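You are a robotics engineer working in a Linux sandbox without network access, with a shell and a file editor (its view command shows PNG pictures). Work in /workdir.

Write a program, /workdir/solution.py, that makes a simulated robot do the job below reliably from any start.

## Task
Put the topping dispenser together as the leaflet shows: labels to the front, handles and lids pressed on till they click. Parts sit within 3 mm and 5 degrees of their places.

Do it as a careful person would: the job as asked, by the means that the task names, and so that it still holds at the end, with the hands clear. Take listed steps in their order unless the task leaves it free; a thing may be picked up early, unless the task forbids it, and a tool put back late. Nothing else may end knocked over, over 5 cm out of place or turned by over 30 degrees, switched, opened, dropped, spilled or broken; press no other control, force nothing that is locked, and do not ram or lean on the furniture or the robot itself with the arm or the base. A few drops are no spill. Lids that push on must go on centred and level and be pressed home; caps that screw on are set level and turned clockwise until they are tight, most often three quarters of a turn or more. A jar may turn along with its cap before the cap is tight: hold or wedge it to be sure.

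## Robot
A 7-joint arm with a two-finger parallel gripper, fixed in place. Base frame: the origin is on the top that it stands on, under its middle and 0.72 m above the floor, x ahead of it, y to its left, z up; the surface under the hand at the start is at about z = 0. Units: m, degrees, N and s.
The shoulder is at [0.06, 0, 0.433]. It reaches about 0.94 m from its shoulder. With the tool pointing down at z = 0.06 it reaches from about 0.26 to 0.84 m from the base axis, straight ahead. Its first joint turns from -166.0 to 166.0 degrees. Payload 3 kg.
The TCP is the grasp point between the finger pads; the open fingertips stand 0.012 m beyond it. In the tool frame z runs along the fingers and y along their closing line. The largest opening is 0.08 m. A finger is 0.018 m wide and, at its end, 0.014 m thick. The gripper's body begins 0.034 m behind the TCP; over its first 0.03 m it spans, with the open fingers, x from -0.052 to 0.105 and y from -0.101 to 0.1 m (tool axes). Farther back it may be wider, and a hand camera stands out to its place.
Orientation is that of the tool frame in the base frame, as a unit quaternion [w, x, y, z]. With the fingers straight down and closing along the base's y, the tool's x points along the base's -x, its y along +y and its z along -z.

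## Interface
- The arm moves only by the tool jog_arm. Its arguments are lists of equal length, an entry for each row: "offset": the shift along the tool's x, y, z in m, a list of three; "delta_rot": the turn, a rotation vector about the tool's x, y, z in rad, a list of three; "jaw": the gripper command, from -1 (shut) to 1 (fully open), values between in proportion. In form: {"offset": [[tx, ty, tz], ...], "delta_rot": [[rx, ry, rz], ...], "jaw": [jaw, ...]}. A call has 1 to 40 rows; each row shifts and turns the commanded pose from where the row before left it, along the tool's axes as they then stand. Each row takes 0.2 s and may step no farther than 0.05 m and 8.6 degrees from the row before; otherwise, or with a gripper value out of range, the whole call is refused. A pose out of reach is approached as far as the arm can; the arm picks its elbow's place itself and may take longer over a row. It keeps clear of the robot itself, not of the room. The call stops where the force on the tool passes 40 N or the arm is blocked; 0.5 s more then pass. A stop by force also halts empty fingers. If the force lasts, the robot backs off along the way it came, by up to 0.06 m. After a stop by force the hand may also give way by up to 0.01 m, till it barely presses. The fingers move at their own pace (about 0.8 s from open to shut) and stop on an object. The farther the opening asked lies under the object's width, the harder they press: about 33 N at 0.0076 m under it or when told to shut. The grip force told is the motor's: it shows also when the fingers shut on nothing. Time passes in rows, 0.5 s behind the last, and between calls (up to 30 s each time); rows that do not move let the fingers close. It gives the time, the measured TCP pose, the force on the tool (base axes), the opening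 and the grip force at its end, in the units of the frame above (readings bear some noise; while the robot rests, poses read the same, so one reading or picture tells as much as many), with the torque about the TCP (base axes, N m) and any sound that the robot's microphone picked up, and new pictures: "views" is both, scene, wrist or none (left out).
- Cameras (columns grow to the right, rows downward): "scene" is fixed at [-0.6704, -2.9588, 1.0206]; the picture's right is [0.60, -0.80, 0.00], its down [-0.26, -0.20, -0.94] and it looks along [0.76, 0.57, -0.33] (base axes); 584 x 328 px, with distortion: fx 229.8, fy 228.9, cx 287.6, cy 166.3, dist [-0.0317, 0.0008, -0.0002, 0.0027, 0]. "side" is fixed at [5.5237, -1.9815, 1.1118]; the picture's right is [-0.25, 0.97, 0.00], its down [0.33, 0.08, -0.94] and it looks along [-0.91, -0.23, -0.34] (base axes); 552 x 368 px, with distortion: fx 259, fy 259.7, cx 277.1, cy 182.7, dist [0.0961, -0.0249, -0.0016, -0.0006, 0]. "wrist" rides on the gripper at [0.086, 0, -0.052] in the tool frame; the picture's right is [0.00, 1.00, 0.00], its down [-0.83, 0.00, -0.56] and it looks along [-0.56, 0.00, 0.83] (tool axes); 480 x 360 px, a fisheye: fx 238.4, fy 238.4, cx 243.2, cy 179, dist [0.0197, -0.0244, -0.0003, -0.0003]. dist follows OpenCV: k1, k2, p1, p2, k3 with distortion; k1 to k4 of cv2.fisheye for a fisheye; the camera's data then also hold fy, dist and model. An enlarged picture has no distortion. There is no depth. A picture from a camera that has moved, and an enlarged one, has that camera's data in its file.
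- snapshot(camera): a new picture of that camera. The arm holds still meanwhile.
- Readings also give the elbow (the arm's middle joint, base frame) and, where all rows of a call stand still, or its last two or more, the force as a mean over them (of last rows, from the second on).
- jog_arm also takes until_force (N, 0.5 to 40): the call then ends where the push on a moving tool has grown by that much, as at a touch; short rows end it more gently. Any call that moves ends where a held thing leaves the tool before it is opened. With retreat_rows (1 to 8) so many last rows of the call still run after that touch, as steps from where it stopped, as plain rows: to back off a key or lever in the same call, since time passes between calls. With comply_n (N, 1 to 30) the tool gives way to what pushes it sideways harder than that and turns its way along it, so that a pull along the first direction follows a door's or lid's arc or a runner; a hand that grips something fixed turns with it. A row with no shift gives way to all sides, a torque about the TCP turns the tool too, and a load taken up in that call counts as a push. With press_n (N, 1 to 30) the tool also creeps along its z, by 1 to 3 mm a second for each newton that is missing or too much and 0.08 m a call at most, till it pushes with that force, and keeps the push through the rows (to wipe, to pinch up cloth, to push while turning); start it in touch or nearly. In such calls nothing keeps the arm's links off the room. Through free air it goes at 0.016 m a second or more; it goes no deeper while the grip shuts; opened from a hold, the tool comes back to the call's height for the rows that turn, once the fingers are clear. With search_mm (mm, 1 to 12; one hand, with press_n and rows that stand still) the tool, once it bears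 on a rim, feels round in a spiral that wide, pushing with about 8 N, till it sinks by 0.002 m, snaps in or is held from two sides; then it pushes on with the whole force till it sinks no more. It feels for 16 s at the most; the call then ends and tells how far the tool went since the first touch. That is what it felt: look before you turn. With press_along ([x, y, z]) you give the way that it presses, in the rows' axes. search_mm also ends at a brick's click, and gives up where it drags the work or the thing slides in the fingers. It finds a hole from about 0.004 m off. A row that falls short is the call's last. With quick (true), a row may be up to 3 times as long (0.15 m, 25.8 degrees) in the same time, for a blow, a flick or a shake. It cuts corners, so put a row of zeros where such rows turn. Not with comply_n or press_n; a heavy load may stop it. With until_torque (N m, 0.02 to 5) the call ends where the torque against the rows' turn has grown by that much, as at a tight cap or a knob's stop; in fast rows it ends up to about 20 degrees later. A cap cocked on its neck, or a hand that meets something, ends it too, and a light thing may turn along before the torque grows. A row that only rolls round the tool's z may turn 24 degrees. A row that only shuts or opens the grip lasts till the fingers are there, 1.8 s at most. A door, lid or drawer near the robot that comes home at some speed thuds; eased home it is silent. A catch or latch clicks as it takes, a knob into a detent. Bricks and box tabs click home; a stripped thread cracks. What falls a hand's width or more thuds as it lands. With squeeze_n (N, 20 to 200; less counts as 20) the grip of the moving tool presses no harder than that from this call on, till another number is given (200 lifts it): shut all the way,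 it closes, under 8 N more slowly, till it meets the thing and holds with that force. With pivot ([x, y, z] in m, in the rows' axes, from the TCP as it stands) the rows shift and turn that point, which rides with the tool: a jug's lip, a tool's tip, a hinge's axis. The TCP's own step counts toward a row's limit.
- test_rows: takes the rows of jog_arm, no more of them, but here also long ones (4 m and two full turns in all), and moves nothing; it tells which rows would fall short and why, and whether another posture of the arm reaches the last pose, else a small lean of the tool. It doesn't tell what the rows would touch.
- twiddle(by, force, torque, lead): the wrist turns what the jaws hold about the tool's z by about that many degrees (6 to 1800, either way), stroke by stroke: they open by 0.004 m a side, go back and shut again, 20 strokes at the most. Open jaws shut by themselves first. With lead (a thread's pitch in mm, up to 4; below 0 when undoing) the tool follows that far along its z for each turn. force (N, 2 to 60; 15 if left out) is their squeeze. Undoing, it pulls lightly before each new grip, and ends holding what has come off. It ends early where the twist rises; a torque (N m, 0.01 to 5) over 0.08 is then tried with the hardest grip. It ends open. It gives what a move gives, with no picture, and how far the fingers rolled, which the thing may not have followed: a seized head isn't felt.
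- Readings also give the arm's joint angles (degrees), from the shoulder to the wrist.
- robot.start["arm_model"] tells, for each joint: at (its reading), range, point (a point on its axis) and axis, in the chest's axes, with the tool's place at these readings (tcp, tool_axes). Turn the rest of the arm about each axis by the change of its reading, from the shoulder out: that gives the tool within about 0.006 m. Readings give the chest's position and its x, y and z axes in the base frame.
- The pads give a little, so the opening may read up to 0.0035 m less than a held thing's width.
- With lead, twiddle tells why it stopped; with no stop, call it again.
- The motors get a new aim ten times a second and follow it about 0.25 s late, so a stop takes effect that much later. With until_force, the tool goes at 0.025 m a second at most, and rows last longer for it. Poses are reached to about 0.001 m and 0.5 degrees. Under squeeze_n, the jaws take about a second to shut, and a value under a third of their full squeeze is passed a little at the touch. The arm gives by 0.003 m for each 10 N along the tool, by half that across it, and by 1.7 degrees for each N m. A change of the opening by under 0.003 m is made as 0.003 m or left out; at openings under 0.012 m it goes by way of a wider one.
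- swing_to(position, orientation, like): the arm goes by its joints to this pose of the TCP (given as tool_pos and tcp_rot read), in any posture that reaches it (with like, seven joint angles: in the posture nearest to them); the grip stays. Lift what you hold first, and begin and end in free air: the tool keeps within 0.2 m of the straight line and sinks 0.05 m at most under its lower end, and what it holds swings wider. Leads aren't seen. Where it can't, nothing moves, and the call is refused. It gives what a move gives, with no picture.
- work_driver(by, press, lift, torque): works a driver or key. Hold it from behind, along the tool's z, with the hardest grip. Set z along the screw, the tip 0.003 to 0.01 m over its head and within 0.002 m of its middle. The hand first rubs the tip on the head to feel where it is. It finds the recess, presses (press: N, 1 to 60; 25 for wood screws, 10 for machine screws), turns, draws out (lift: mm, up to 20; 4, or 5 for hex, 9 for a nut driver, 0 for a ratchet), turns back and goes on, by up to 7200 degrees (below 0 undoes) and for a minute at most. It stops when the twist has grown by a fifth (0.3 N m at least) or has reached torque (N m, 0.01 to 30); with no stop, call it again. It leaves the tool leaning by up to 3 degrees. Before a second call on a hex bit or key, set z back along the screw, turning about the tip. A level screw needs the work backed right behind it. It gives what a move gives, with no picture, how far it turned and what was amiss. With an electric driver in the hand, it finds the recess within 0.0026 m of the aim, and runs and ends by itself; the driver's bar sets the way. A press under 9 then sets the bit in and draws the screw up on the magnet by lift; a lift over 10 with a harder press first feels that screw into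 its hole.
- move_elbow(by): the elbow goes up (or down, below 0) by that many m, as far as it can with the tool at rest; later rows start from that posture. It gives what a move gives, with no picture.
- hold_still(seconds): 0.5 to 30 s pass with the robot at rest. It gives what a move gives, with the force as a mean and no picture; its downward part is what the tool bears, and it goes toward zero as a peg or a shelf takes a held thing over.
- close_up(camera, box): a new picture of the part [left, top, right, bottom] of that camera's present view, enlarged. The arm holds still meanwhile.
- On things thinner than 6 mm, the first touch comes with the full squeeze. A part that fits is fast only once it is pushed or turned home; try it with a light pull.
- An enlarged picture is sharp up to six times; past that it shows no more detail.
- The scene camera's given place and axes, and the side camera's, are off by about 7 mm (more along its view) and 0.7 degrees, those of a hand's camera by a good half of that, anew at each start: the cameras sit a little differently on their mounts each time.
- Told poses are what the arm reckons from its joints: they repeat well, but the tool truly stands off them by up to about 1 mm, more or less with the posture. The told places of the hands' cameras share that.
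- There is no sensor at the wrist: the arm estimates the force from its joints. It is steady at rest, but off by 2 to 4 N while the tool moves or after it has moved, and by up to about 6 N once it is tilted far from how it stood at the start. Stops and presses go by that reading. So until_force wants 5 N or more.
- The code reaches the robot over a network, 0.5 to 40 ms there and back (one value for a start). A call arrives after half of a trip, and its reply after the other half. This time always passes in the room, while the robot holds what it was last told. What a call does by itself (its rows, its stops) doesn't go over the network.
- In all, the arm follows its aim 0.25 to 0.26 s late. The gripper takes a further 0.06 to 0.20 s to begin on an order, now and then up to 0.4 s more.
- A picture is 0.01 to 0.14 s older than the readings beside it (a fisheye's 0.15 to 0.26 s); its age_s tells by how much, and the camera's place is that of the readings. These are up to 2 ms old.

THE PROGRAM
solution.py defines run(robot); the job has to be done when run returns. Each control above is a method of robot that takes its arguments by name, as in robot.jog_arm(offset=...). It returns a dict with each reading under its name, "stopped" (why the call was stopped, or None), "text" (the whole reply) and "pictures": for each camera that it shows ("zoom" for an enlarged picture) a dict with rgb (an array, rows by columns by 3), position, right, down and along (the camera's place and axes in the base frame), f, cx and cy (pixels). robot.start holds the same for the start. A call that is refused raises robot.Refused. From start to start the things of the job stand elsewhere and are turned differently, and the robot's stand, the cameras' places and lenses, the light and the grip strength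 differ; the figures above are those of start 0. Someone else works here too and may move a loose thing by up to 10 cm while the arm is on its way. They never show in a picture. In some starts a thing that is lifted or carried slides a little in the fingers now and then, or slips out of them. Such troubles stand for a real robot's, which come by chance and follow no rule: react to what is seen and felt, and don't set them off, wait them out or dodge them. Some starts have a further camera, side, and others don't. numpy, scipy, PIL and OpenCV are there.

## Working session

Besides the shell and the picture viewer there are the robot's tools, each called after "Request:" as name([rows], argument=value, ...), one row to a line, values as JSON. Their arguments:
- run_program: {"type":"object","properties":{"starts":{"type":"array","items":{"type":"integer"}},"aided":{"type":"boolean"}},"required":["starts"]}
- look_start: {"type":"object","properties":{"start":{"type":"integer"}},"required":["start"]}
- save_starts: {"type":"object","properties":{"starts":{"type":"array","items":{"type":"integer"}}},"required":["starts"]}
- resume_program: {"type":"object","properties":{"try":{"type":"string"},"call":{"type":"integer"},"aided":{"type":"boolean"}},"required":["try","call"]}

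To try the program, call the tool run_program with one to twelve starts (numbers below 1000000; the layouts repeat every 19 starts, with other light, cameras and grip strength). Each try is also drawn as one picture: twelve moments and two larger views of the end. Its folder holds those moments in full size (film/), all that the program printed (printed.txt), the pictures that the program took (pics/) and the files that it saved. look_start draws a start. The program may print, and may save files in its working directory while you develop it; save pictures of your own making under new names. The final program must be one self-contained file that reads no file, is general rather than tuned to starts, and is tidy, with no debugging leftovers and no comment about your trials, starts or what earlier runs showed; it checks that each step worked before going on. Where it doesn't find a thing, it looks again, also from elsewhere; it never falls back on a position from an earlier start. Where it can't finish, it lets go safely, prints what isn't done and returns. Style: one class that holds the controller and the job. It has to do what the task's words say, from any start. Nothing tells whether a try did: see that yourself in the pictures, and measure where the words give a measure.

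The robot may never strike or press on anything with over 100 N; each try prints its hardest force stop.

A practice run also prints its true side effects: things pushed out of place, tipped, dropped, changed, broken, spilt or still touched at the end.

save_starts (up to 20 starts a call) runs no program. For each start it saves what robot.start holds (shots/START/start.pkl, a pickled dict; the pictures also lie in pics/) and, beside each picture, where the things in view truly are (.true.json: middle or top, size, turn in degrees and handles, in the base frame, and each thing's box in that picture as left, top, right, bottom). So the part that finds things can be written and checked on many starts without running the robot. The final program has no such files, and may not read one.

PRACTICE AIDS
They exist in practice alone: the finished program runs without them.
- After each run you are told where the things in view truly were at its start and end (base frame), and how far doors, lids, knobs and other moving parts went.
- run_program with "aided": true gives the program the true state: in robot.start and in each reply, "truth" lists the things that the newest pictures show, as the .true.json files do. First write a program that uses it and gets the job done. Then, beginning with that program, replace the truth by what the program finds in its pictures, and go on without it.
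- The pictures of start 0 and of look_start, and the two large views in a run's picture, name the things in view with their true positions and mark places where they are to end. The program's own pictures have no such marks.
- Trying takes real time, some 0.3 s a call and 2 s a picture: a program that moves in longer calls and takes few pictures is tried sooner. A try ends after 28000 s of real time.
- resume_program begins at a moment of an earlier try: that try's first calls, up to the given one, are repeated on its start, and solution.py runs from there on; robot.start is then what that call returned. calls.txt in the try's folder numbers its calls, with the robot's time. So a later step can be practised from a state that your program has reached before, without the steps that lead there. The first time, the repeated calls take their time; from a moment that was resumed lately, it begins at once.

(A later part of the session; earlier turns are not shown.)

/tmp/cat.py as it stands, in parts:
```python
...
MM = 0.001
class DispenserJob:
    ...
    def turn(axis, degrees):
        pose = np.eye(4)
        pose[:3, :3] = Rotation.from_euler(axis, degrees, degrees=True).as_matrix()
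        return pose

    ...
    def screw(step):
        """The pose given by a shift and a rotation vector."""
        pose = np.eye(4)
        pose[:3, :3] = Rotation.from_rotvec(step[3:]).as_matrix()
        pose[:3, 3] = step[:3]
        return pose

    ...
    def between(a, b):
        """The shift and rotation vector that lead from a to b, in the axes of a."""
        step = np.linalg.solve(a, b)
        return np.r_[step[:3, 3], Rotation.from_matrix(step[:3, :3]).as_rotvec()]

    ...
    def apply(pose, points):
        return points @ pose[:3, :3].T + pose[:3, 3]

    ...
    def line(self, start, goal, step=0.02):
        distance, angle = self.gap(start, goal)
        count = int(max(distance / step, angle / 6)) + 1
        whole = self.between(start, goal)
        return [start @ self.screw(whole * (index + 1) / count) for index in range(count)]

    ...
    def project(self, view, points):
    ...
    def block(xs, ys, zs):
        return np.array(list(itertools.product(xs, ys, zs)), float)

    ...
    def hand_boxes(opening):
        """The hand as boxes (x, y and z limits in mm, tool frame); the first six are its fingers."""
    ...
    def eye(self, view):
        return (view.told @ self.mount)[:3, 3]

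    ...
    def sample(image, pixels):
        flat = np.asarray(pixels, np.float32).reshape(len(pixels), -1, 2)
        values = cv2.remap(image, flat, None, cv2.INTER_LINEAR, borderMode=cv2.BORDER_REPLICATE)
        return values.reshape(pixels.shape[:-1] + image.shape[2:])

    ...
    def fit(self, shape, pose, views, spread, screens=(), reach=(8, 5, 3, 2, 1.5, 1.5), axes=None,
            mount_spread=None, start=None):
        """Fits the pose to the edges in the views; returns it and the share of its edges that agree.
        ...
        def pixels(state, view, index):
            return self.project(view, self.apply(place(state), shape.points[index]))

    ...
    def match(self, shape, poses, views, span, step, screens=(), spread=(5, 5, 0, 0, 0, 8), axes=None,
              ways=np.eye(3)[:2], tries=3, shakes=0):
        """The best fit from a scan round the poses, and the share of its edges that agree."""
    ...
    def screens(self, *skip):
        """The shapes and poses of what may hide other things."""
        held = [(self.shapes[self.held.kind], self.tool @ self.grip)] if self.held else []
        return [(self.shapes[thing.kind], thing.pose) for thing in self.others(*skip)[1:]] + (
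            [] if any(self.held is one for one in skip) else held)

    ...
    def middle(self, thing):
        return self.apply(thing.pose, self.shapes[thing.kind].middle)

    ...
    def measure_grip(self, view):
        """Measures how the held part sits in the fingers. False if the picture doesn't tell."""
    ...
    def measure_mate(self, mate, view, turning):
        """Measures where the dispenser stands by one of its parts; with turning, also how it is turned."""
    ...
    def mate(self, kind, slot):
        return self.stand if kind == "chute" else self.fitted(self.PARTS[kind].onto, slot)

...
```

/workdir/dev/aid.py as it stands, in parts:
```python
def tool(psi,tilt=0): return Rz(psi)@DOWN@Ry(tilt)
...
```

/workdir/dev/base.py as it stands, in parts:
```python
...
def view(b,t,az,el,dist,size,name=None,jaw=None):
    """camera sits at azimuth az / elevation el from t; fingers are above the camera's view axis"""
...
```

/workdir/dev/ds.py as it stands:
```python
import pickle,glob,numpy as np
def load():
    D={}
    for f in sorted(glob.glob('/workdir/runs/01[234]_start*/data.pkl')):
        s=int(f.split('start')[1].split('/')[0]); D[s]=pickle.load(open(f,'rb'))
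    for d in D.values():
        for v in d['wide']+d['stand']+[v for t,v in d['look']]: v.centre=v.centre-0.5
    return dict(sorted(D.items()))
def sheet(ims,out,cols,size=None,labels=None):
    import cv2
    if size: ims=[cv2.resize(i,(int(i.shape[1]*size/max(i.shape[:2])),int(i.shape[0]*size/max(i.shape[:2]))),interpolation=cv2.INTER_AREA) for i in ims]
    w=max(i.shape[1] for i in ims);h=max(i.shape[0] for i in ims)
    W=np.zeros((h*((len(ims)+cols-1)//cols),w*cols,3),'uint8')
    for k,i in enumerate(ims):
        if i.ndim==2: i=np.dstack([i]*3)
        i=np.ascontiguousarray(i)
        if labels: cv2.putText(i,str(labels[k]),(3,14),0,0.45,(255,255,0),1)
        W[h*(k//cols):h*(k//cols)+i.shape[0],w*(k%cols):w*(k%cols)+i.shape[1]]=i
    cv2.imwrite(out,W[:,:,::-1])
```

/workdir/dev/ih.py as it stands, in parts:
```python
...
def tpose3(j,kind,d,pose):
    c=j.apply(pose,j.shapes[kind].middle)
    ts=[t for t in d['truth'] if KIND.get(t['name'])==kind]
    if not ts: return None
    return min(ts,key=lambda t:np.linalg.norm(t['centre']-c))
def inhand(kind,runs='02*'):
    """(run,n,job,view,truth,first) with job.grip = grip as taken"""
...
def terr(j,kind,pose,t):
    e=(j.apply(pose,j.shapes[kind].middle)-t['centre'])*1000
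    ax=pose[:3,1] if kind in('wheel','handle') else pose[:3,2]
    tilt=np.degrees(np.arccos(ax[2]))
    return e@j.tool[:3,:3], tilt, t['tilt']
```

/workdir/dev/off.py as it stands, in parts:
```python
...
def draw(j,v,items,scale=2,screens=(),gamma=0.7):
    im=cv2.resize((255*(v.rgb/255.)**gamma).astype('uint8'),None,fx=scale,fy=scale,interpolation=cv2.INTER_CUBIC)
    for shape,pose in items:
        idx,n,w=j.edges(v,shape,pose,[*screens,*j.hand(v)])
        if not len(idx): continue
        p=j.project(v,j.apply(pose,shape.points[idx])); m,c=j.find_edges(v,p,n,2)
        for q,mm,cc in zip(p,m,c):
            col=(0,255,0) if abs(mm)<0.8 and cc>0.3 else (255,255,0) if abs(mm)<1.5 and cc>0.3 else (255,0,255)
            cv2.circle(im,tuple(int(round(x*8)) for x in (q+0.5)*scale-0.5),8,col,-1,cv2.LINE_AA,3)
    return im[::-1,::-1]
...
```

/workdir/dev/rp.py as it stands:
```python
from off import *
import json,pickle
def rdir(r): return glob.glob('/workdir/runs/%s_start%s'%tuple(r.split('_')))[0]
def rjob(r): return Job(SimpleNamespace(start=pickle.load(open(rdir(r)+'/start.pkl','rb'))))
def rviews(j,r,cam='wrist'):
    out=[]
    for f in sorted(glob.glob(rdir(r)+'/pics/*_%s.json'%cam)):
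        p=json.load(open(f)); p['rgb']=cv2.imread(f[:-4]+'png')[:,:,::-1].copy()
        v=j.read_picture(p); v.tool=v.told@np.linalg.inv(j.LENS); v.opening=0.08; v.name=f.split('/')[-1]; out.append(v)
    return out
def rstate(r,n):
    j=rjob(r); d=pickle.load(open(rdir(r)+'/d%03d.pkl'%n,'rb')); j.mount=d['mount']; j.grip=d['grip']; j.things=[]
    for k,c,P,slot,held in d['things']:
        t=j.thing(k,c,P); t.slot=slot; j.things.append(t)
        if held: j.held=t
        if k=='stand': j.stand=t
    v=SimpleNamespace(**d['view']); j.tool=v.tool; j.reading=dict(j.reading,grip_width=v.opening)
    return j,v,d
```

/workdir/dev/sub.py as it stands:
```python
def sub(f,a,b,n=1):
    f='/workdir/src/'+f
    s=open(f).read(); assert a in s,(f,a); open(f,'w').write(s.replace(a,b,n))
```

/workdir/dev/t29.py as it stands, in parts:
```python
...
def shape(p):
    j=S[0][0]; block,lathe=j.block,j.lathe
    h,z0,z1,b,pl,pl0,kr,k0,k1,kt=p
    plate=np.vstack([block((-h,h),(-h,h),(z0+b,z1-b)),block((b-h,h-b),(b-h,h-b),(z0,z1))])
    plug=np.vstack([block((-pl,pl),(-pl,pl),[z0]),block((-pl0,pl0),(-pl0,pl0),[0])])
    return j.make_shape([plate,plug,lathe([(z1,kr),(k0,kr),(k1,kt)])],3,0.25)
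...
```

View /tmp/a.png

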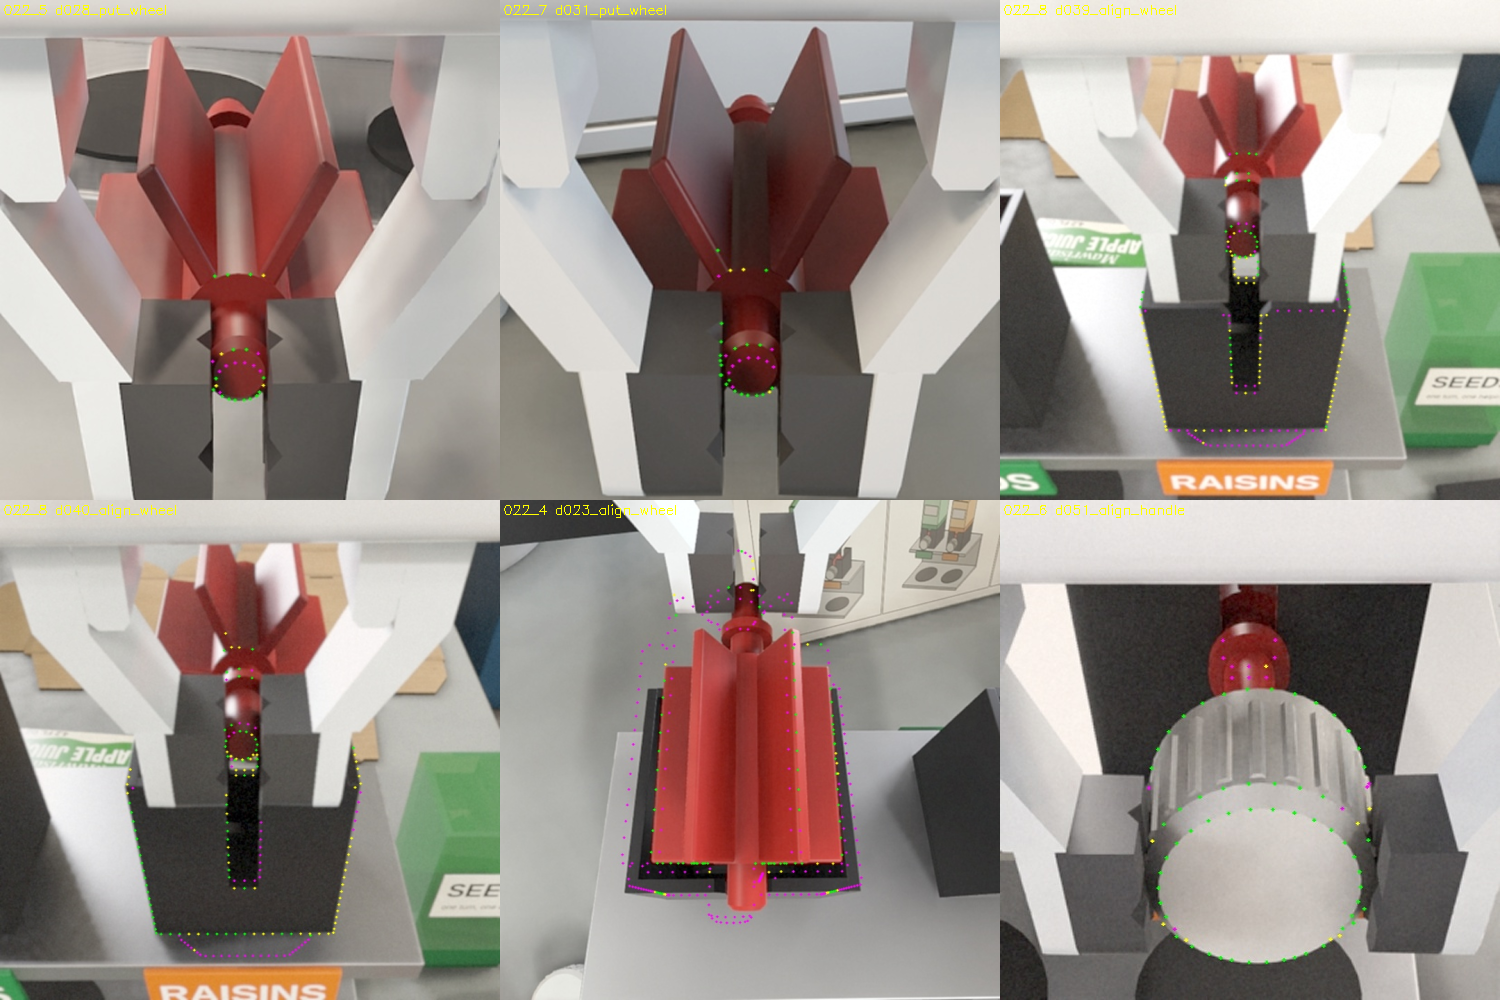

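```bash
cd /workdir && cat > dev/t34.py <<'E'
from rp import *
ims=[]
for r,n in (('022_5',28),('022_8',39)):
    j,v,d=rstate(r,n)
    # rectify onto plane x=+9 in the tool frame
    ys=np.arange(-50,50,0.125); zs=np.arange(-45,20,0.125)
    P=np.dstack([np.full((len(zs),len(ys)),9.0),*np.meshgrid(ys,zs)])*MM
    im=j.sample(v.rgb,j.project(v,j.apply(v.tool,P))).copy()
    for y in range(-50,50,10): cv2.line(im,(int((y+50)*8),0),(int((y+50)*8),999),(0,255,0),1); cv2.putText(im,str(y),(int((y+50)*8)+2,12),0,0.45,(0,0,255),1)
    for z in range(-40,20,10): cv2.line(im,(0,int((z+45)*8)),(999,int((z+45)*8)),(0,255,0),1); cv2.putText(im,str(z),(2,int((z+45)*8)-2),0,0.45,(0,0,255),1)
    print(v.opening); ims.append(im)
cv2.imwrite('/tmp/a.png',np.hstack(ims)[:,:,::-1])
E
python3 -c "
import sys; sys.path.insert(0,'dev'); exec(open('dev/t34.py').read())"
```

```text
0.0066
0.0066
```

View /tmp/a.png

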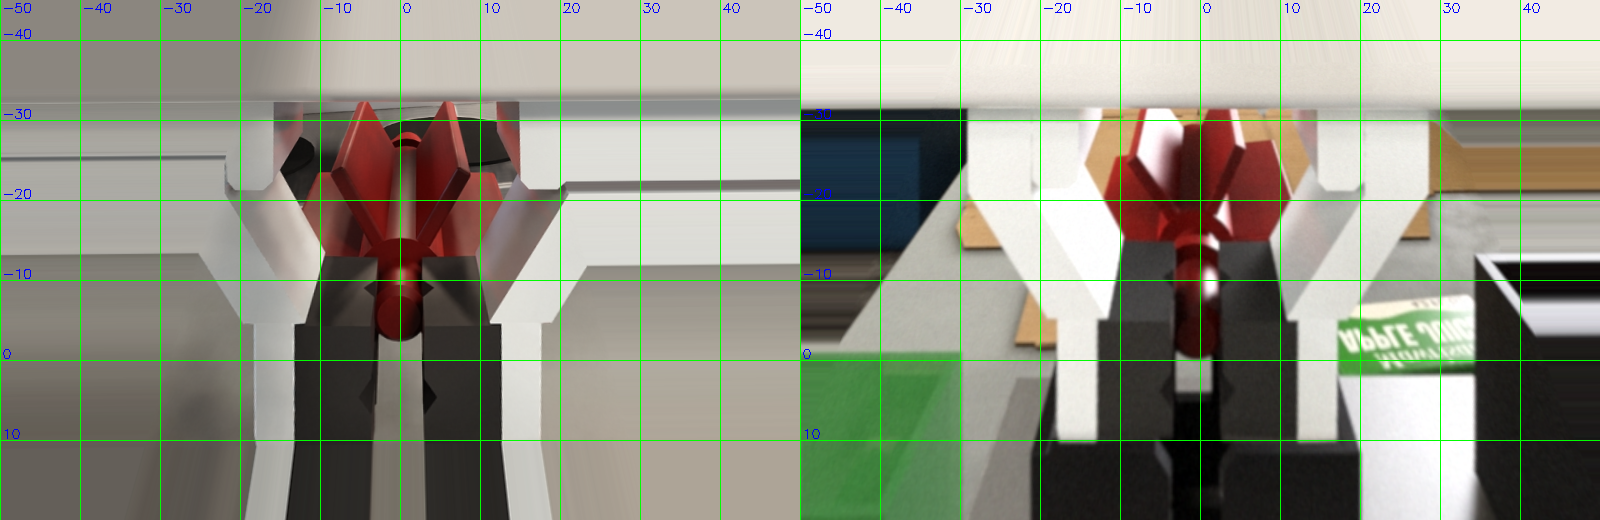

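```bash
cd /workdir && cat dev/sub.py && cat dev/t27.py && cat dev/t30.py && python3 - <<'E'
import sys; sys.path.insert(0,'dev')
from sub import sub
sub('d_shapes','''((9.5, 15, (-9, 12)), (10.5, 22, (-20, -9)), (11, 27, (-34, -20)))]''','''((9.5, 15, (-4.5, 12)), (10.5, 22, (-14, -4.5)), (11, 27, (-34, -14)))]''')
sub('d_shapes','''            solids = [self.block(*box) for box in self.hand_boxes(view.opening)[:8]]
''','''            gap = view.opening / MM / 2
            outlines = ([(0, 11.5), (15, 11.5), (0, -5), (15, -5)], [(8, -4.5), (17.5, -4.5), (16.5, -22), (26.5, -21)],
                        [(10.5, -21), (26.5, -21), (8.5, -34), (26.5, -34)])
            solids = [np.array([[x, side * (gap + y), z] for x in (-9.5, 9.5) for y, z in outline])
                      for side in (-1, 1) for outline in outlines]
            solids += [self.block(*box) for box in self.hand_boxes(0)[6:8]]
''')
E
ls runs/02[012]_start*/d*_align_*.jpg | sed 's/.*_align_//' | sort | uniq -c
```

```text
def sub(f,a,b,n=1):
    f='/workdir/src/'+f
    s=open(f).read(); assert a in s,(f,a); open(f,'w').write(s.replace(a,b,n))
from ih import *
for kind in sys.argv[1:]:
    E=[]
    for r,n,j,v,t,cnt in inhand(kind,'0[12][09]*'):
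        if r=='020_0' or (kind=='wheel' and cnt>2): continue
        t0=time.time(); j.last_agree=0; j.measure_grip(v)
        P=j.tool@j.grip
        e,tilt,tt=terr(j,kind,P,t)
        yaw=np.degrees(np.arctan2(P[1,0],P[0,0])); per={'chute':180,'lid':90,'handle':180,'hopper':90}.get(kind,360)
        if kind in('wheel','handle'):
            yaw=np.degrees(np.arctan2(P[1,1],P[0,1]))-90; tilt=abs(90-tilt); tt=abs(90-tt)
        ey=(yaw-t['yaw']+per/2)%per-per/2
        if kind=='handle': ey=0
        E.append([*e,tilt-tt,ey,j.last_agree,time.time()-t0])
        if np.abs(e).max()>2 or abs(tilt-tt)>1.5 or abs(ey)>1.5 or j.last_agree<0.6: print(kind,r,n,cnt,e.round(1),'tilt %.0f %s'%(tilt,tt),'yaw %.1f'%ey,'%.2f'%j.last_agree)
    E=np.array(E); print(kind,len(E),'median',np.median(E,0),'mad',np.median(np.abs(E-np.median(E,0)),0))
from ih import *
R={}
for f in sorted(glob.glob('runs/0[12][09]_start*/d*_align_*.jpg')):
    r=f.split('/')[1].replace('start',''); n=int(f.split('/')[-1][1:4])
    if r=='020_0' or (r in('020_1','020_6','020_7') and n>24): continue
    j,v,d=rstate(r,n); t=[u for u in d['truth'] if 'stand' in u['name']]
    if not t or j.held is None: continue
    T=tpose(j,t[0]); mv=T@np.linalg.inv(j.stand.pose)
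    mk,mp=d['items'][1]; mate=min((u for u in j.things if u.kind==mk),key=lambda u:np.abs(u.pose-mp).sum())
    for u in j.things:
        if u is j.stand or u.slot is not None: u.pose=mv@u.pose
    w=j.edges(v,j.shapes['stand'],j.stand.pose,[*j.screens(j.stand),*j.hand(v)])[2].sum()
    p,a=j.refit(j.stand,j.stand.pose,v,0.005,(3,3,0,0,0,2))
    q,b=j.refit(mate,mate.pose,v,0.005,(3,3,1,0,0,2))
    q2,b2=j.refit(mate,mate.pose,v,0.005,(3,3,1,0,0,0))
    e1,e2,e3=err(j,j.stand.pose,p),err(j,mate.pose,q),err(j,mate.pose,q2)
    R.setdefault(j.held.kind,[]).append([w,a,*e1[[0,1,5]],b,*e2[[0,1,2,5]],b2,*e3[:3]])
    if abs(e1[5])>1 or abs(e2[5])>1.3 or a<0.5: print(r,n,j.held.kind,np.array(R[j.held.kind][-1]))
for k,E in R.items():
    E=np.array(E); print(k,len(E),'\n mean',E.mean(0),'\n std',E.std(0),'\n min',E.min(0))
     95 chute.jpg
     54 handle.jpg
     38 hopper.jpg
     49 lid.jpg
    174 wheel.jpgTraceback (most recent call last):
  File "<stdin>", line 3, in <module>
  File "/workdir/dev/sub.py", line 3, in sub
    s=open(f).read(); assert a in s,(f,a); open(f,'w').write(s.replace(a,b,n))
      ~~~~^^^
FileNotFoundError: [Errno 2] No such file or directory: '/workdir/src/d_shapes'
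```

```bash
cd /workdir && cat dev/ih.py; cat > dev/sub.py <<'E'
def sub(f,a,b,n=1):
    f='/workdir/src/'+f+('' if f.endswith('.py') else '.py')
    s=open(f).read(); assert a in s,(f,a); open(f,'w').write(s.replace(a,b,n))
E
cp -r src /tmp/src_ctx5; mkdir -p bak; cp -r src bak/src_ctx5
python3 - <<'E'
import sys; sys.path.insert(0,'dev')
from sub import sub
sub('d_shapes','''((9.5, 15, (-9, 12)), (10.5, 22, (-20, -9)), (11, 27, (-34, -20)))]''','''((9.5, 15, (-4.5, 12)), (10.5, 22, (-14, -4.5)), (11, 27, (-34, -14)))]''')
sub('d_shapes','''            solids = [self.block(*box) for box in self.hand_boxes(view.opening)[:8]]
''','''            gap = view.opening / MM / 2
            outlines = ([(0, 11.5), (15, 11.5), (0, -5), (15, -5)], [(8, -4.5), (17.5, -4.5), (16.5, -22), (26.5, -21)],
                        [(10.5, -21), (26.5, -21), (8.5, -34), (26.5, -34)])
            solids = [np.array([[x, side * (gap + y), z] for x in (-9.5, 9.5) for y, z in outline])
                      for side in (-1, 1) for outline in outlines]
            solids += [self.block(*box) for box in self.hand_boxes(0)[6:8]]
''')
E
```

```text
from rp import *
import os
def tpose3(j,kind,d,pose):
    c=j.apply(pose,j.shapes[kind].middle)
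    ts=[t for t in d['truth'] if KIND.get(t['name'])==kind]
    if not ts: return None
    return min(ts,key=lambda t:np.linalg.norm(t['centre']-c))
def inhand(kind,runs='02*'):
    """(run,n,job,view,truth,first) with job.grip = grip as taken"""
    for dd in sorted(glob.glob('/workdir/runs/%s_start*'%runs)):
        r=dd.split('/')[-1].replace('start',''); g=None; cnt=0
        for f in sorted(glob.glob(dd+'/d*_%s.jpg'%kind)):
            n=int(f.split('/')[-1][1:4]); name=f.split('/')[-1].split('_')[1]
            if name=='take':
                d=pickle.load(open(dd+'/d%03d.pkl'%n,'rb')); g=np.linalg.solve(d['view']['tool'],d['items'][0][1]); cnt=0
            elif name in('align','put') and g is not None:
                j,v,d=rstate(r,n); j.grip=g; t=tpose3(j,kind,d,d['items'][0][1]); cnt+=1
                if t is not None and j.held is not None: yield r,n,j,v,t,cnt
def terr(j,kind,pose,t):
    e=(j.apply(pose,j.shapes[kind].middle)-t['centre'])*1000
    ax=pose[:3,1] if kind in('wheel','handle') else pose[:3,2]
    tilt=np.degrees(np.arccos(ax[2]))
    return e@j.tool[:3,:3], tilt, t['tilt']
```

```bash
cd /workdir && python3 - <<'E'
import sys; sys.path.insert(0,'dev')
from sub import sub
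sub('f_find','''                pixels = self.project(view, points)
                slopes = np.stack([self.project(view, points + way * MM) - pixels for way in ways], 1) / MM
                values = self.sample(field, pixels[:, None] + grid @ slopes)
''','''                values = self.sample(field, self.project(view, points[:, None] + grid @ ways))
''')
sub('h_look','''                 for pitch in range(-12, 13, 3) for spin in spins]''','''                 for pitch in range(-20, 21, 4) for spin in spins]''')
sub('h_look','''self.match(shape, poses, [view], 0.008, 0.7 * MM, screens, spread, pivot, view.told[:3, :2].T, 5, 6)''','''self.match(shape, poses, [view], 0.018, 1.2 * MM, screens, spread, pivot, pivot[:3, [0, 2]].T, 5, 6)''')
E
cat > dev/t35.py <<'E'
from ih import *
kind=sys.argv[1]; E=[]
for r,n,j,v,t,cnt in inhand(kind,'02[02]*'):
    if r in('020_0','020_3') or cnt>(3 if r[:3]=='022' else 1): continue
    if kind=='wheel' and abs((np.degrees(np.arctan2(*(j.tool@j.grip)[[1,0],0]))-t['yaw']+180)%360-180)>90: continue
    t0=time.time(); j.last_agree=0; j.measure_grip(v)
    P=j.tool@j.grip
    e,tilt,tt=terr(j,kind,P,t)
    if kind in('wheel','handle'): tilt=abs(90-tilt); tt=abs(90-tt)
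    d=pickle.load(open(rdir(r)+'/d%03d.pkl'%n,'rb')); rel=np.full(3,np.nan); mag=np.nan
    st=[u for u in d['truth'] if 'stand' in u['name']]
    if len(d['items'])>1 and st:
        mk,mp=d['items'][1]; mate=min((u for u in j.things if u.kind==mk),key=lambda u:np.abs(u.pose-mp).sum())
        try:
            j.measure_mate(mate,v,kind!='handle'); tm=tpose3(j,mk,d,mate.pose)
            em=(j.middle(mate)-tm['centre'])*1000; rel=(j.tool[:3,:3]@e-em)@j.stand.pose[:3,:3]
        except RuntimeError: rel[:]=99
    E.append([*e,tilt-tt,j.last_agree,*rel,time.time()-t0])
    if np.abs(e).max()>3 or abs(tilt-tt)>2 or j.last_agree<0.5 or np.nanmax(np.abs([*rel[:2],0]))>1.6: print(kind,r,n,cnt,e.round(1),'tilt %.0f %s'%(tilt,tt),'%.2f'%j.last_agree,'rel',rel.round(1),flush=True)
E=np.array(E); m=np.nanmedian(E,0); print(kind,len(E),'median',m,'\n mad',np.nanmedian(np.abs(E-m),0))
E
export OMP_NUM_THREADS=1; (python3 dev/t35.py wheel > /tmp/w.txt 2>&1 &  python3 dev/t35.py chute; python3 dev/t35.py handle; wait); cat /tmp/w.txt
```

```text
chute 022_14 20 2 [ 8.6 -0.5 -2.6] tilt 3 0 0.46 rel [-8.5 -2.2  6.1]
chute 022_5 19 2 [-2.3  0.5  3.1] tilt 0 0 0.59 rel [ 0.5  0.4 -2.2]
chute 022_8 21 1 [-10.2   2.1 -18.7] tilt 0 11 0.37 rel [nan nan nan]
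chute 67 median [ 0.15 -0.04  0.32  0.28  0.81 -0.12 -0.3   0.6   0.87] 
 mad [0.36 0.44 0.4  0.1  0.03 0.35 0.38 0.41 0.04]
handle 022_10 33 1 [-4.1  0.7  2.6] tilt 17 18 0.48 rel [nan nan nan]
handle 022_10 42 1 [-1.   0.5  0.4] tilt 15 18 0.78 rel [nan nan nan]
handle 022_10 47 1 [0.6 0.9 0.4] tilt 0 0 0.82 rel [-1.2 -8.  -0.4]
handle 022_14 40 1 [ 1.3  0.8 -3.5] tilt 2 18 0.47 rel [nan nan nan]
handle 022_18 76 1 [-4.4  0.7  4.9] tilt 8 0 0.56 rel [nan nan nan]
handle 022_6 62 1 [ 1.3 -0.2  0.5] tilt 0 1 0.31 rel [nan nan nan]
handle 022_7 50 1 [0.6 0.6 0.9] tilt 15 18 0.81 rel [nan nan nan]
handle 022_8 71 2 [ 0.5 -0.8  1.1] tilt 1 1 0.83 rel [ 0.3 -1.8 -1. ]
handle 115 median [ 0.66 -0.06  0.32  0.16  0.79  0.03 -0.37 -0.33  0.41] 
 mad [0.46 0.46 0.4  0.29 0.05 0.31 0.44 0.39 0.07]
wheel 020_1 23 1 [-4.1  0.3  4.5] tilt 10 7 0.48 rel [ 2.1 -2.6 -5. ]
wheel 020_1 39 1 [ 5.5 -0.2 -5. ] tilt 0 3 0.42 rel [-1.1  1.9  7. ]
wheel 020_1 57 1 [ 4.8  0.2 -3.6] tilt 9 9 0.48 rel [-0.5  2.8  4.9]
wheel 020_13 31 1 [0.2 0.5 1.6] tilt 2 0 0.48 rel [-0.4  0.9 -0.7]
wheel 020_2 32 1 [ 0.9 -0.4 -0.9] tilt 1 0 0.46 rel [-1.   1.   1.6]
wheel 020_6 26 1 [-0.5  0.6  4.7] tilt 0 0 0.50 rel [ 3.4  0.6 -3.7]
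wheel 020_6 67 1 [-0.2 -0.   1.9] tilt 1 0 0.48 rel [nan nan nan]
wheel 022_0 41 2 [ 2.   0.7 -0.6] tilt 1 1 0.57 rel [-0.7 -2.2  1.6]
wheel 022_11 26 1 [-0.7  0.1 -0.1] tilt 0 0 0.58 rel [ 0.  -1.7  0.6]
wheel 022_14 28 2 [ 0.3 -0.8 -0.4] tilt 1 0 0.40 rel [-1.9 -1.5  1.5]
wheel 022_14 36 2 [2.4 0.2 0.5] tilt 1 0 0.41 rel [-0.6  0.4  0.6]
wheel 022_18 44 2 [-1.2 -1.5  1.6] tilt 1 1 0.45 rel [ 0.   0.8 -0.8]
wheel 022_18 45 3 [-3.8 -0.7  1.5] tilt 2 1 0.49 rel [-0.6  3.6 -0.8]
wheel 022_18 54 1 [ 1.9 -1.   0.4] tilt 0 0 0.34 rel [-0.3 -1.9  0.9]
wheel 022_18 55 2 [ 2.2 -0.6  0.3] tilt 0 0 0.39 rel [-0.9 -2.2  1. ]
wheel 022_5 23 1 [-2.9 -0.8  2. ] tilt 1 0 0.54 rel [-1.1 -1.6 -3. ]
wheel 022_5 24 2 [ 3.  -0.6 -1.7] tilt 1 1 0.49 rel [-1.1  1.5  3.5]
wheel 022_7 31 1 [-4.5  0.6  0.3] tilt 4 0 0.43 rel [nan nan nan]
wheel 022_8 39 1 [-7.1 -0.3 -0.3] tilt 6 3 0.45 rel [-0.6  5.   2.2]
wheel 022_8 40 2 [ 4.  -1.1 -1.5] tilt 3 0 0.45 rel [ 0.5 -6.5  3.2]
wheel 022_8 41 3 [-1.2 -0.   2.2] tilt 25 28 0.41 rel [-0.6  0.   0. ]
wheel 022_8 53 2 [-4.3  0.1  2.7] tilt 2 1 0.60 rel [-0.9  2.9 -0.6]
wheel 022_8 54 3 [-1.3  0.5 14.8] tilt 3 27 0.30 rel [ -1.2   0.3 -12.8]
wheel 92 median [ 0.48 -0.07  0.39  0.36  0.66 -0.31  0.26  0.36  1.37] 
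 mad [0.56 0.53 0.42 0.31 0.09 0.33 0.52 0.4  0.05]
```

```bash
cd /workdir && cat > dev/t36.py <<'E'
from ih import *
kind=sys.argv[1]; want=sys.argv[2:]; ims=[]; lab=[]
for r,n,j,v,t,cnt in inhand(kind,'02[02]*'):
    if '%s:%d'%(r,n) not in want: continue
    j.last_agree=0; j.log=lambda *a:print(r,n,[x for x in a if isinstance(x,float)]); j.measure_grip(v); P=j.tool@j.grip
    im=draw(j,v,[(j.shapes[kind],P)],3,j.screens(j.held))
    px=j.project(v,j.apply(P,j.shapes[kind].corners)); c=(np.array(im.shape[1::-1])-1.5*(px.min(0)+px.max(0))); h=1.7*np.ptp(px,axis=0).max()
    ims.append(cv2.getRectSubPix(np.ascontiguousarray(im),(int(2*h),int(2*h)),tuple(float(x) for x in c))); lab.append('%s:%d'%(r,n))
sheet(ims,'/tmp/a.png',3,520,lab)
E
export OMP_NUM_THREADS=1; python3 dev/t36.py wheel 022_8:39 022_8:40 022_5:23 022_14:28 022_18:54 020_1:23
```

```text
020_1 23 [np.float64(0.37751546295323146), np.float64(0.4773966119255253)]
022_14 28 [np.float64(0.24284764420912883), np.float64(0.39941423150792066)]
022_18 54 [np.float64(0.3376514454391744), np.float64(0.34783043995530816)]
022_5 23 [np.float64(0.4262866043041347), np.float64(0.5394887870874069)]
022_8 39 [np.float64(0.40920679212619104), np.float64(0.45083464497903436)]
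022_8 40 [np.float64(0.4478163701290581), np.float64(0.45876920924300824)]
```

View /tmp/a.png

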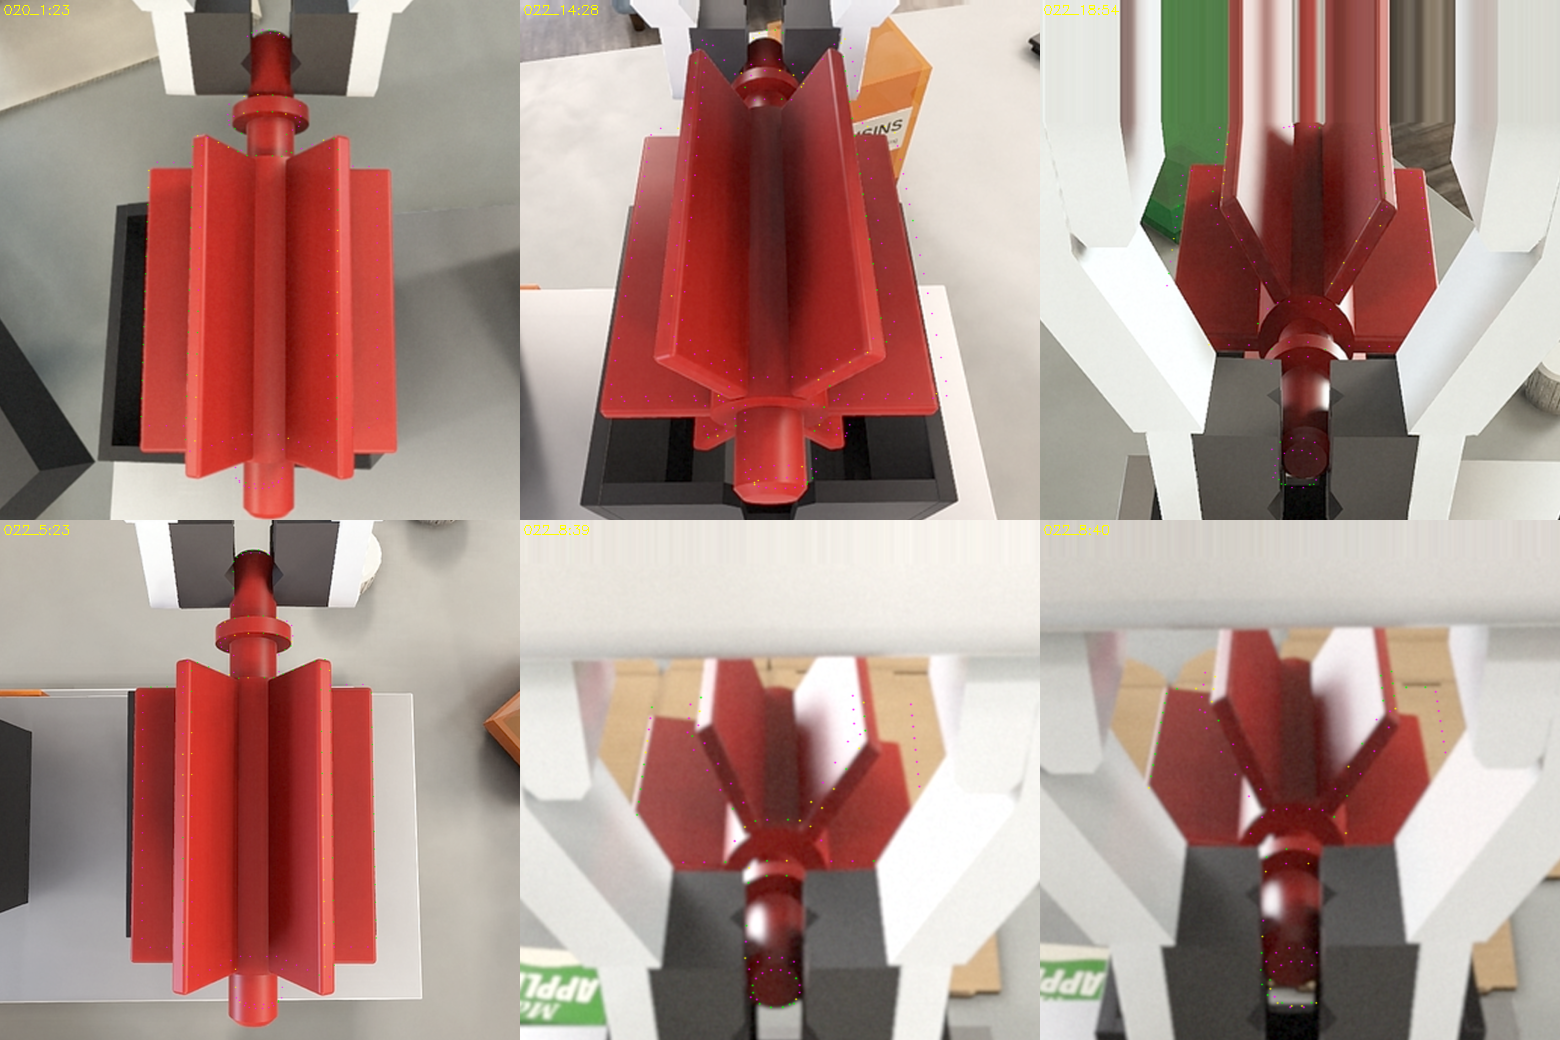

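```bash
cd /workdir && sed -i 's/cv2.circle(im,tuple(int(round(x\*8)) for x in (q+0.5)\*scale-0.5),8,col/cv2.circle(im,tuple(int(round(x*8)) for x in (q+0.5)*scale-0.5),int(8*max(1,scale*1.0)),col/' dev/off.py && cat > dev/t37.py <<'E'
from ih import *
kind=sys.argv[1]; want=sys.argv[2:]; ims=[]; lab=[]; rng=np.random.default_rng(0)
for r,n,j,v,t,cnt in inhand(kind,'02[02]*'):
    if '%s:%d'%(r,n) not in want: continue
    sh=j.shapes[kind]; P0=j.tool@j.grip; scr=j.screens(j.held); best=(0,P0)
    for it in range(260):
        s=(1.0 if it<120 else 0.35); base=P0 if it<120 else best[1]
        pv=j.tool
        P=pv@j.screw(s*rng.normal(size=6)*[.002,.0005,.003,0,.06,.015])@np.linalg.solve(pv,base)@j.turn('y',s*rng.normal()*6)
        P,a=j.fit(sh,P,[v],(3,1,3,8,4,2),scr,(5,3,2,1.5,1.5),pv)
        if a>best[0]: best=(a,P)
    a,P=best; e,tilt,tt=terr(j,kind,P,t); d=j.between(j.tool@j.grip,P)
    print(r,n,'%.2f'%a,e,tilt,tt,'d',d[:3]*1000,np.degrees(d[3:]),'px/mm',v.f/np.linalg.norm(P[:3,3]-j.eye(v))/1000)
    im=draw(j,v,[(j.shapes[kind],P)],3,j.screens(j.held))
    px=j.project(v,j.apply(P,j.shapes[kind].corners)); c=(np.array(im.shape[1::-1])-1.5*(px.min(0)+px.max(0))); h=1.7*np.ptp(px,axis=0).max()
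    ims.append(cv2.getRectSubPix(np.ascontiguousarray(im),(int(2*h),int(2*h)),tuple(float(x) for x in c))); lab.append('%s:%d'%(r,n))
sheet(ims,'/tmp/a.png',3,520,lab)
E
export OMP_NUM_THREADS=1; python3 dev/t37.py wheel 022_8:39 022_8:40 022_5:23 022_14:28 022_18:54 020_1:23
```

```text
020_1 23 0.80 [ 1.1  -0.96  0.06] 96.95990190556168 83 d [-1.09  0.92 -5.07] [-7.31 -0.04  0.08] px/mm 4.783381731821331
022_14 28 0.64 [ 2.13  0.22 -0.15] 89.76453917733127 90 d [ 1.06  1.85 -0.29] [-0.47  0.24 -0.07] px/mm 4.432686400170795
022_18 54 0.61 [ 2.08 -2.11 -0.23] 89.67987581428243 90 d [ 1.13 -0.02  0.63] [ 0.14  0.34 -0.44] px/mm 3.767719133336139
022_5 23 0.89 [ 0.22 -0.02 -0.63] 89.92915258574716 90 d [0.83 2.51 0.02] [ 0.    0.74 -0.45] px/mm 4.844639495319215
022_8 39 0.69 [-1.36  0.42  0.42] 92.49462979275879 87 d [-1.08  2.12 -1.37] [-2.45  5.79  0.61] px/mm 3.4693863039074113
022_8 40 0.62 [-0.36  0.05  1.03] 89.39250897305313 90 d [-0.87  1.97 -1.23] [-2.19  6.09  0.81] px/mm 3.7043669920138766
```

View /tmp/a.png

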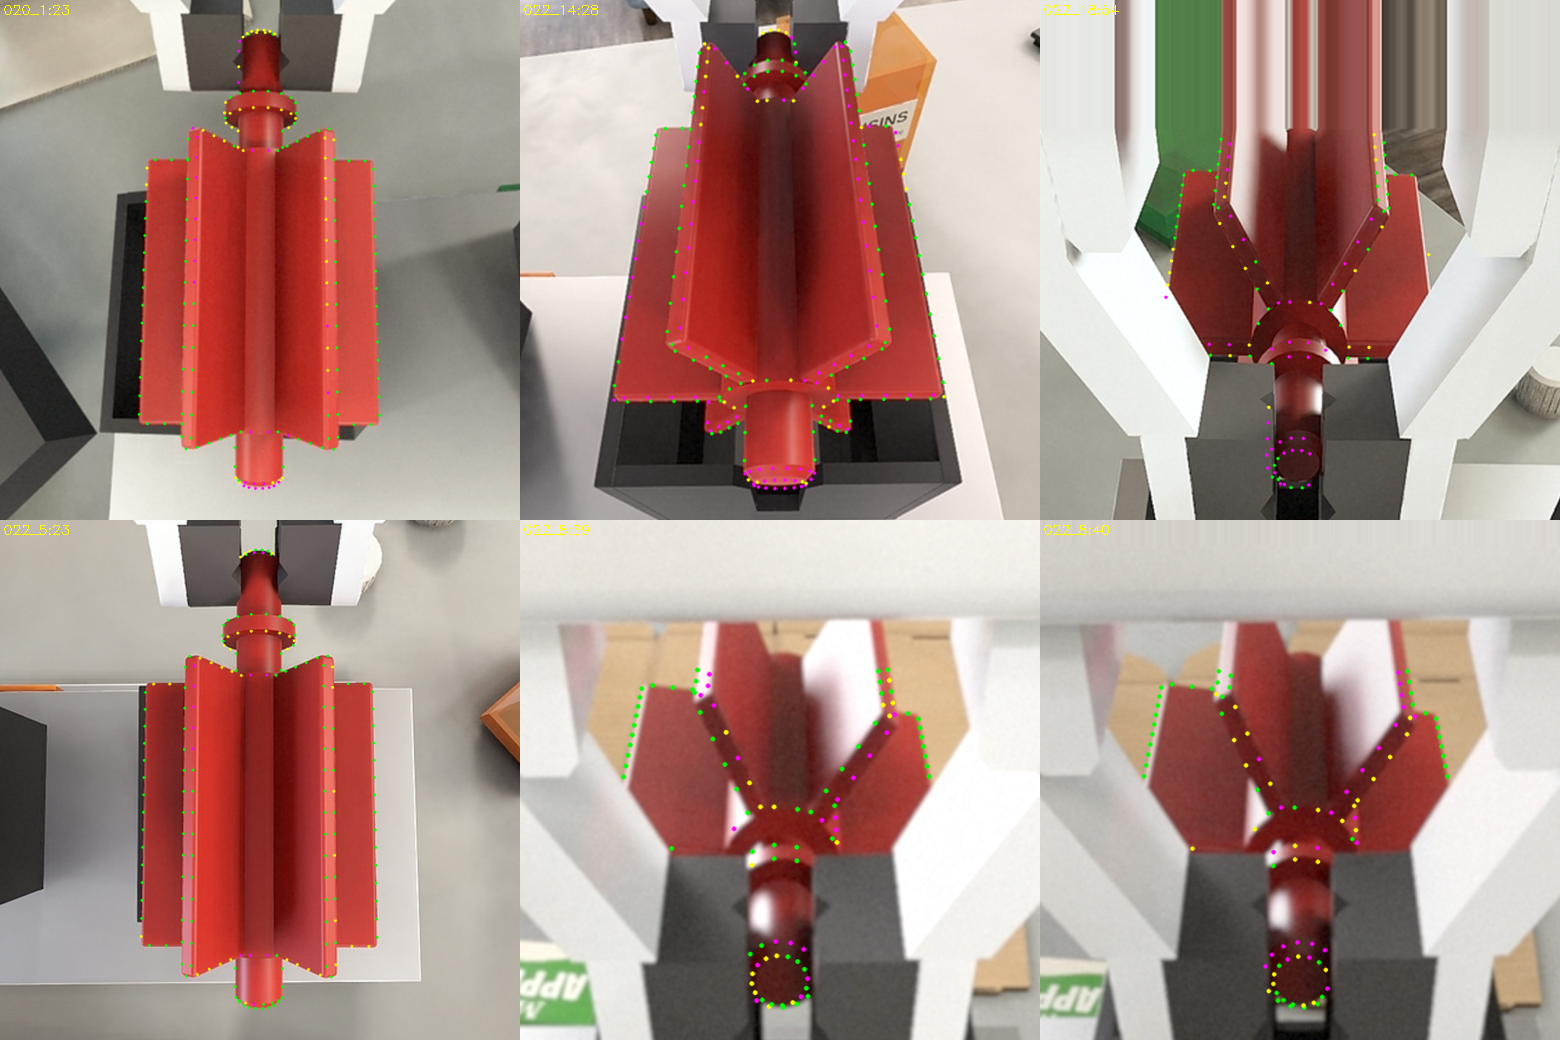

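```bash
cd /workdir && python3 - <<'E'
import sys; sys.path.insert(0,'dev')
from sub import sub
sub('f_find','''        sizes = np.minimum(spread, [3.2, 3.2, 3.2, 1.5, 1.5, 1.5]) * np.repeat([MM, np.radians(1)], 3)
        for index in range(count):
            shares = 2 * ((index + 1) * np.sqrt([2, 3, 5, 7, 11, 13]) % 1) - 1
            start = frame @ self.screw(sizes * shares) @ np.linalg.solve(frame, pose)
            other, agree = self.fit(shape, pose, views, spread, screens, (3, 2, 1.5, 1.5), axes, start=start)
            if agree > score:
                pose, score = other, agree
        return pose, score''','''        sizes = np.minimum(spread, [3.2, 3.2, 3.2, 6, 6, 6]) * np.repeat([MM, np.radians(1)], 3)
        index, patience = 0, count
        while index < min(patience, 4 * count):
            index += 1
            shares = (2 * (index * np.sqrt([2, 3, 5, 7, 11, 13]) % 1) - 1) * (1 if index % 2 else 0.5)
            start = frame @ self.screw(sizes * shares) @ np.linalg.solve(frame, pose)
            other, agree = self.fit(shape, pose, views, spread, screens, (4, 2.5, 1.5, 1.5), axes, start=start)
            if agree > score + 0.02:
                patience = index + count
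            if agree > score:
                pose, score = other, agree
        return pose, score''')
sub('h_look','''        spins = {"lid": range(-12, 13, 3), "wheel": range(-30, 30, 10)}.get(part.kind, (0,))
        spread = (3, 1, 3, 0.2, 4, {"lid": 4, "wheel": 8, "handle": 0}.get(part.kind, 0.2))''','''        spins = {"lid": range(-12, 13, 3), "wheel": range(-30, 30, 6)}.get(part.kind, (0,))
        spread = (3, 1.5, 3, 0.5, 4, {"lid": 4, "wheel": 8, "handle": 0}.get(part.kind, 0.2))''')
sub('h_look','''0.018, 1.2 * MM, screens, spread, pivot, pivot[:3, [0, 2]].T, 5, 6)''','''0.018, 1.8 * MM, screens, spread, pivot, pivot[:3, [0, 2]].T, 8, 16)''')
E
sed -i 's/^kind=sys.argv\[1\]; E=\[\]/kind=sys.argv[1]; E=[]; import os; INNER=float(os.environ.get("INNER",0))/; s/^    t0=time.time(); j.last_agree=0; j.measure_grip(v)/    if INNER: j.shapes[kind].inner=INNER\n    t0=time.time(); j.last_agree=0; j.measure_grip(v)/' dev/t35.py
export OMP_NUM_THREADS=1; (INNER=0.25 python3 dev/t35.py wheel > /tmp/w.txt 2>&1 &  python3 dev/t35.py wheel; wait); cat /tmp/w.txt
```

```text
wheel 020_1 39 1 [ 4.4  0.1 -3.1] tilt 5 3 0.48 rel [-0.2  1.9  4.8]
wheel 020_6 67 1 [ 2.  -0.1  1.5] tilt 3 0 0.55 rel [nan nan nan]
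wheel 022_0 41 2 [3.3 0.5 0. ] tilt 3 1 0.63 rel [-0.4 -3.6  1.2]
wheel 022_11 26 1 [-0.6  0.1 -0.2] tilt 0 0 0.58 rel [ 0.  -1.7  0.7]
wheel 022_18 44 2 [-2.  -1.7  1.2] tilt 0 1 0.56 rel [ 0.2  1.7 -0.5]
wheel 022_18 51 1 [2.3 0.1 1.6] tilt 4 0 0.73 rel [nan nan nan]
wheel 022_18 54 1 [-2.1 -2.3  0.4] tilt 3 0 0.41 rel [1.  2.1 0. ]
wheel 022_18 55 2 [ 2.2 -0.6  0.3] tilt 0 0 0.38 rel [-0.9 -2.2  1. ]
wheel 022_8 39 1 [-3.2  0.   1.4] tilt 2 3 0.65 rel [-1.   1.2  0.5]
wheel 022_8 40 2 [-0.3  0.1  1. ] tilt 1 0 0.62 rel [-0.7 -2.   1. ]
wheel 022_8 53 2 [-4.7  0.1  2.9] tilt 2 1 0.60 rel [-0.9  3.4 -0.8]
wheel 022_8 54 3 [-1.3  0.5 14.8] tilt 3 27 0.34 rel [ -1.2   0.3 -12.8]
wheel 92 median [ 0.58 -0.04  0.34  0.34  0.69 -0.31  0.32  0.43  2.39] 
 mad [0.4  0.47 0.34 0.27 0.05 0.3  0.41 0.39 0.25]
wheel 020_1 39 1 [ 4.5  0.1 -3.1] tilt 5 3 0.52 rel [-0.2  2.   4.8]
wheel 020_6 67 1 [ 2.7 -0.3  1. ] tilt 3 0 0.58 rel [nan nan nan]
wheel 022_0 40 1 [1.2 0.4 0. ] tilt 1 0 0.73 rel [ 0.1 -1.7  0.7]
wheel 022_11 26 1 [-0.7  0.1 -0. ] tilt 0 0 0.68 rel [ 0.1 -1.7  0.6]
wheel 022_18 43 1 [ 1.5 -1.2  0.8] tilt 2 3 0.65 rel [-0.4 -1.9  0.6]
wheel 022_18 44 2 [-2.  -1.4  1.2] tilt 0 1 0.62 rel [-0.   1.7 -0.6]
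wheel 022_18 51 1 [-2.4  0.1  4.9] tilt 4 0 0.78 rel [nan nan nan]
wheel 022_7 31 1 [-5.4  0.5  0.5] tilt 4 0 0.54 rel [nan nan nan]
wheel 022_8 40 2 [-1.5 -0.3  3. ] tilt 2 0 0.61 rel [-0.3 -0.7 -1.1]
wheel 022_8 53 2 [-4.4 -0.2  2.9] tilt 2 1 0.74 rel [-0.5  3.  -0.8]
wheel 022_8 54 3 [-0.3 -0.1  4. ] tilt 11 27 0.52 rel [-0.6 -1.2 -2. ]
wheel 92 median [ 0.45 -0.06  0.43  0.33  0.76 -0.24  0.22  0.33  2.55] 
 mad [0.47 0.46 0.39 0.29 0.05 0.26 0.39 0.31 0.19]
```

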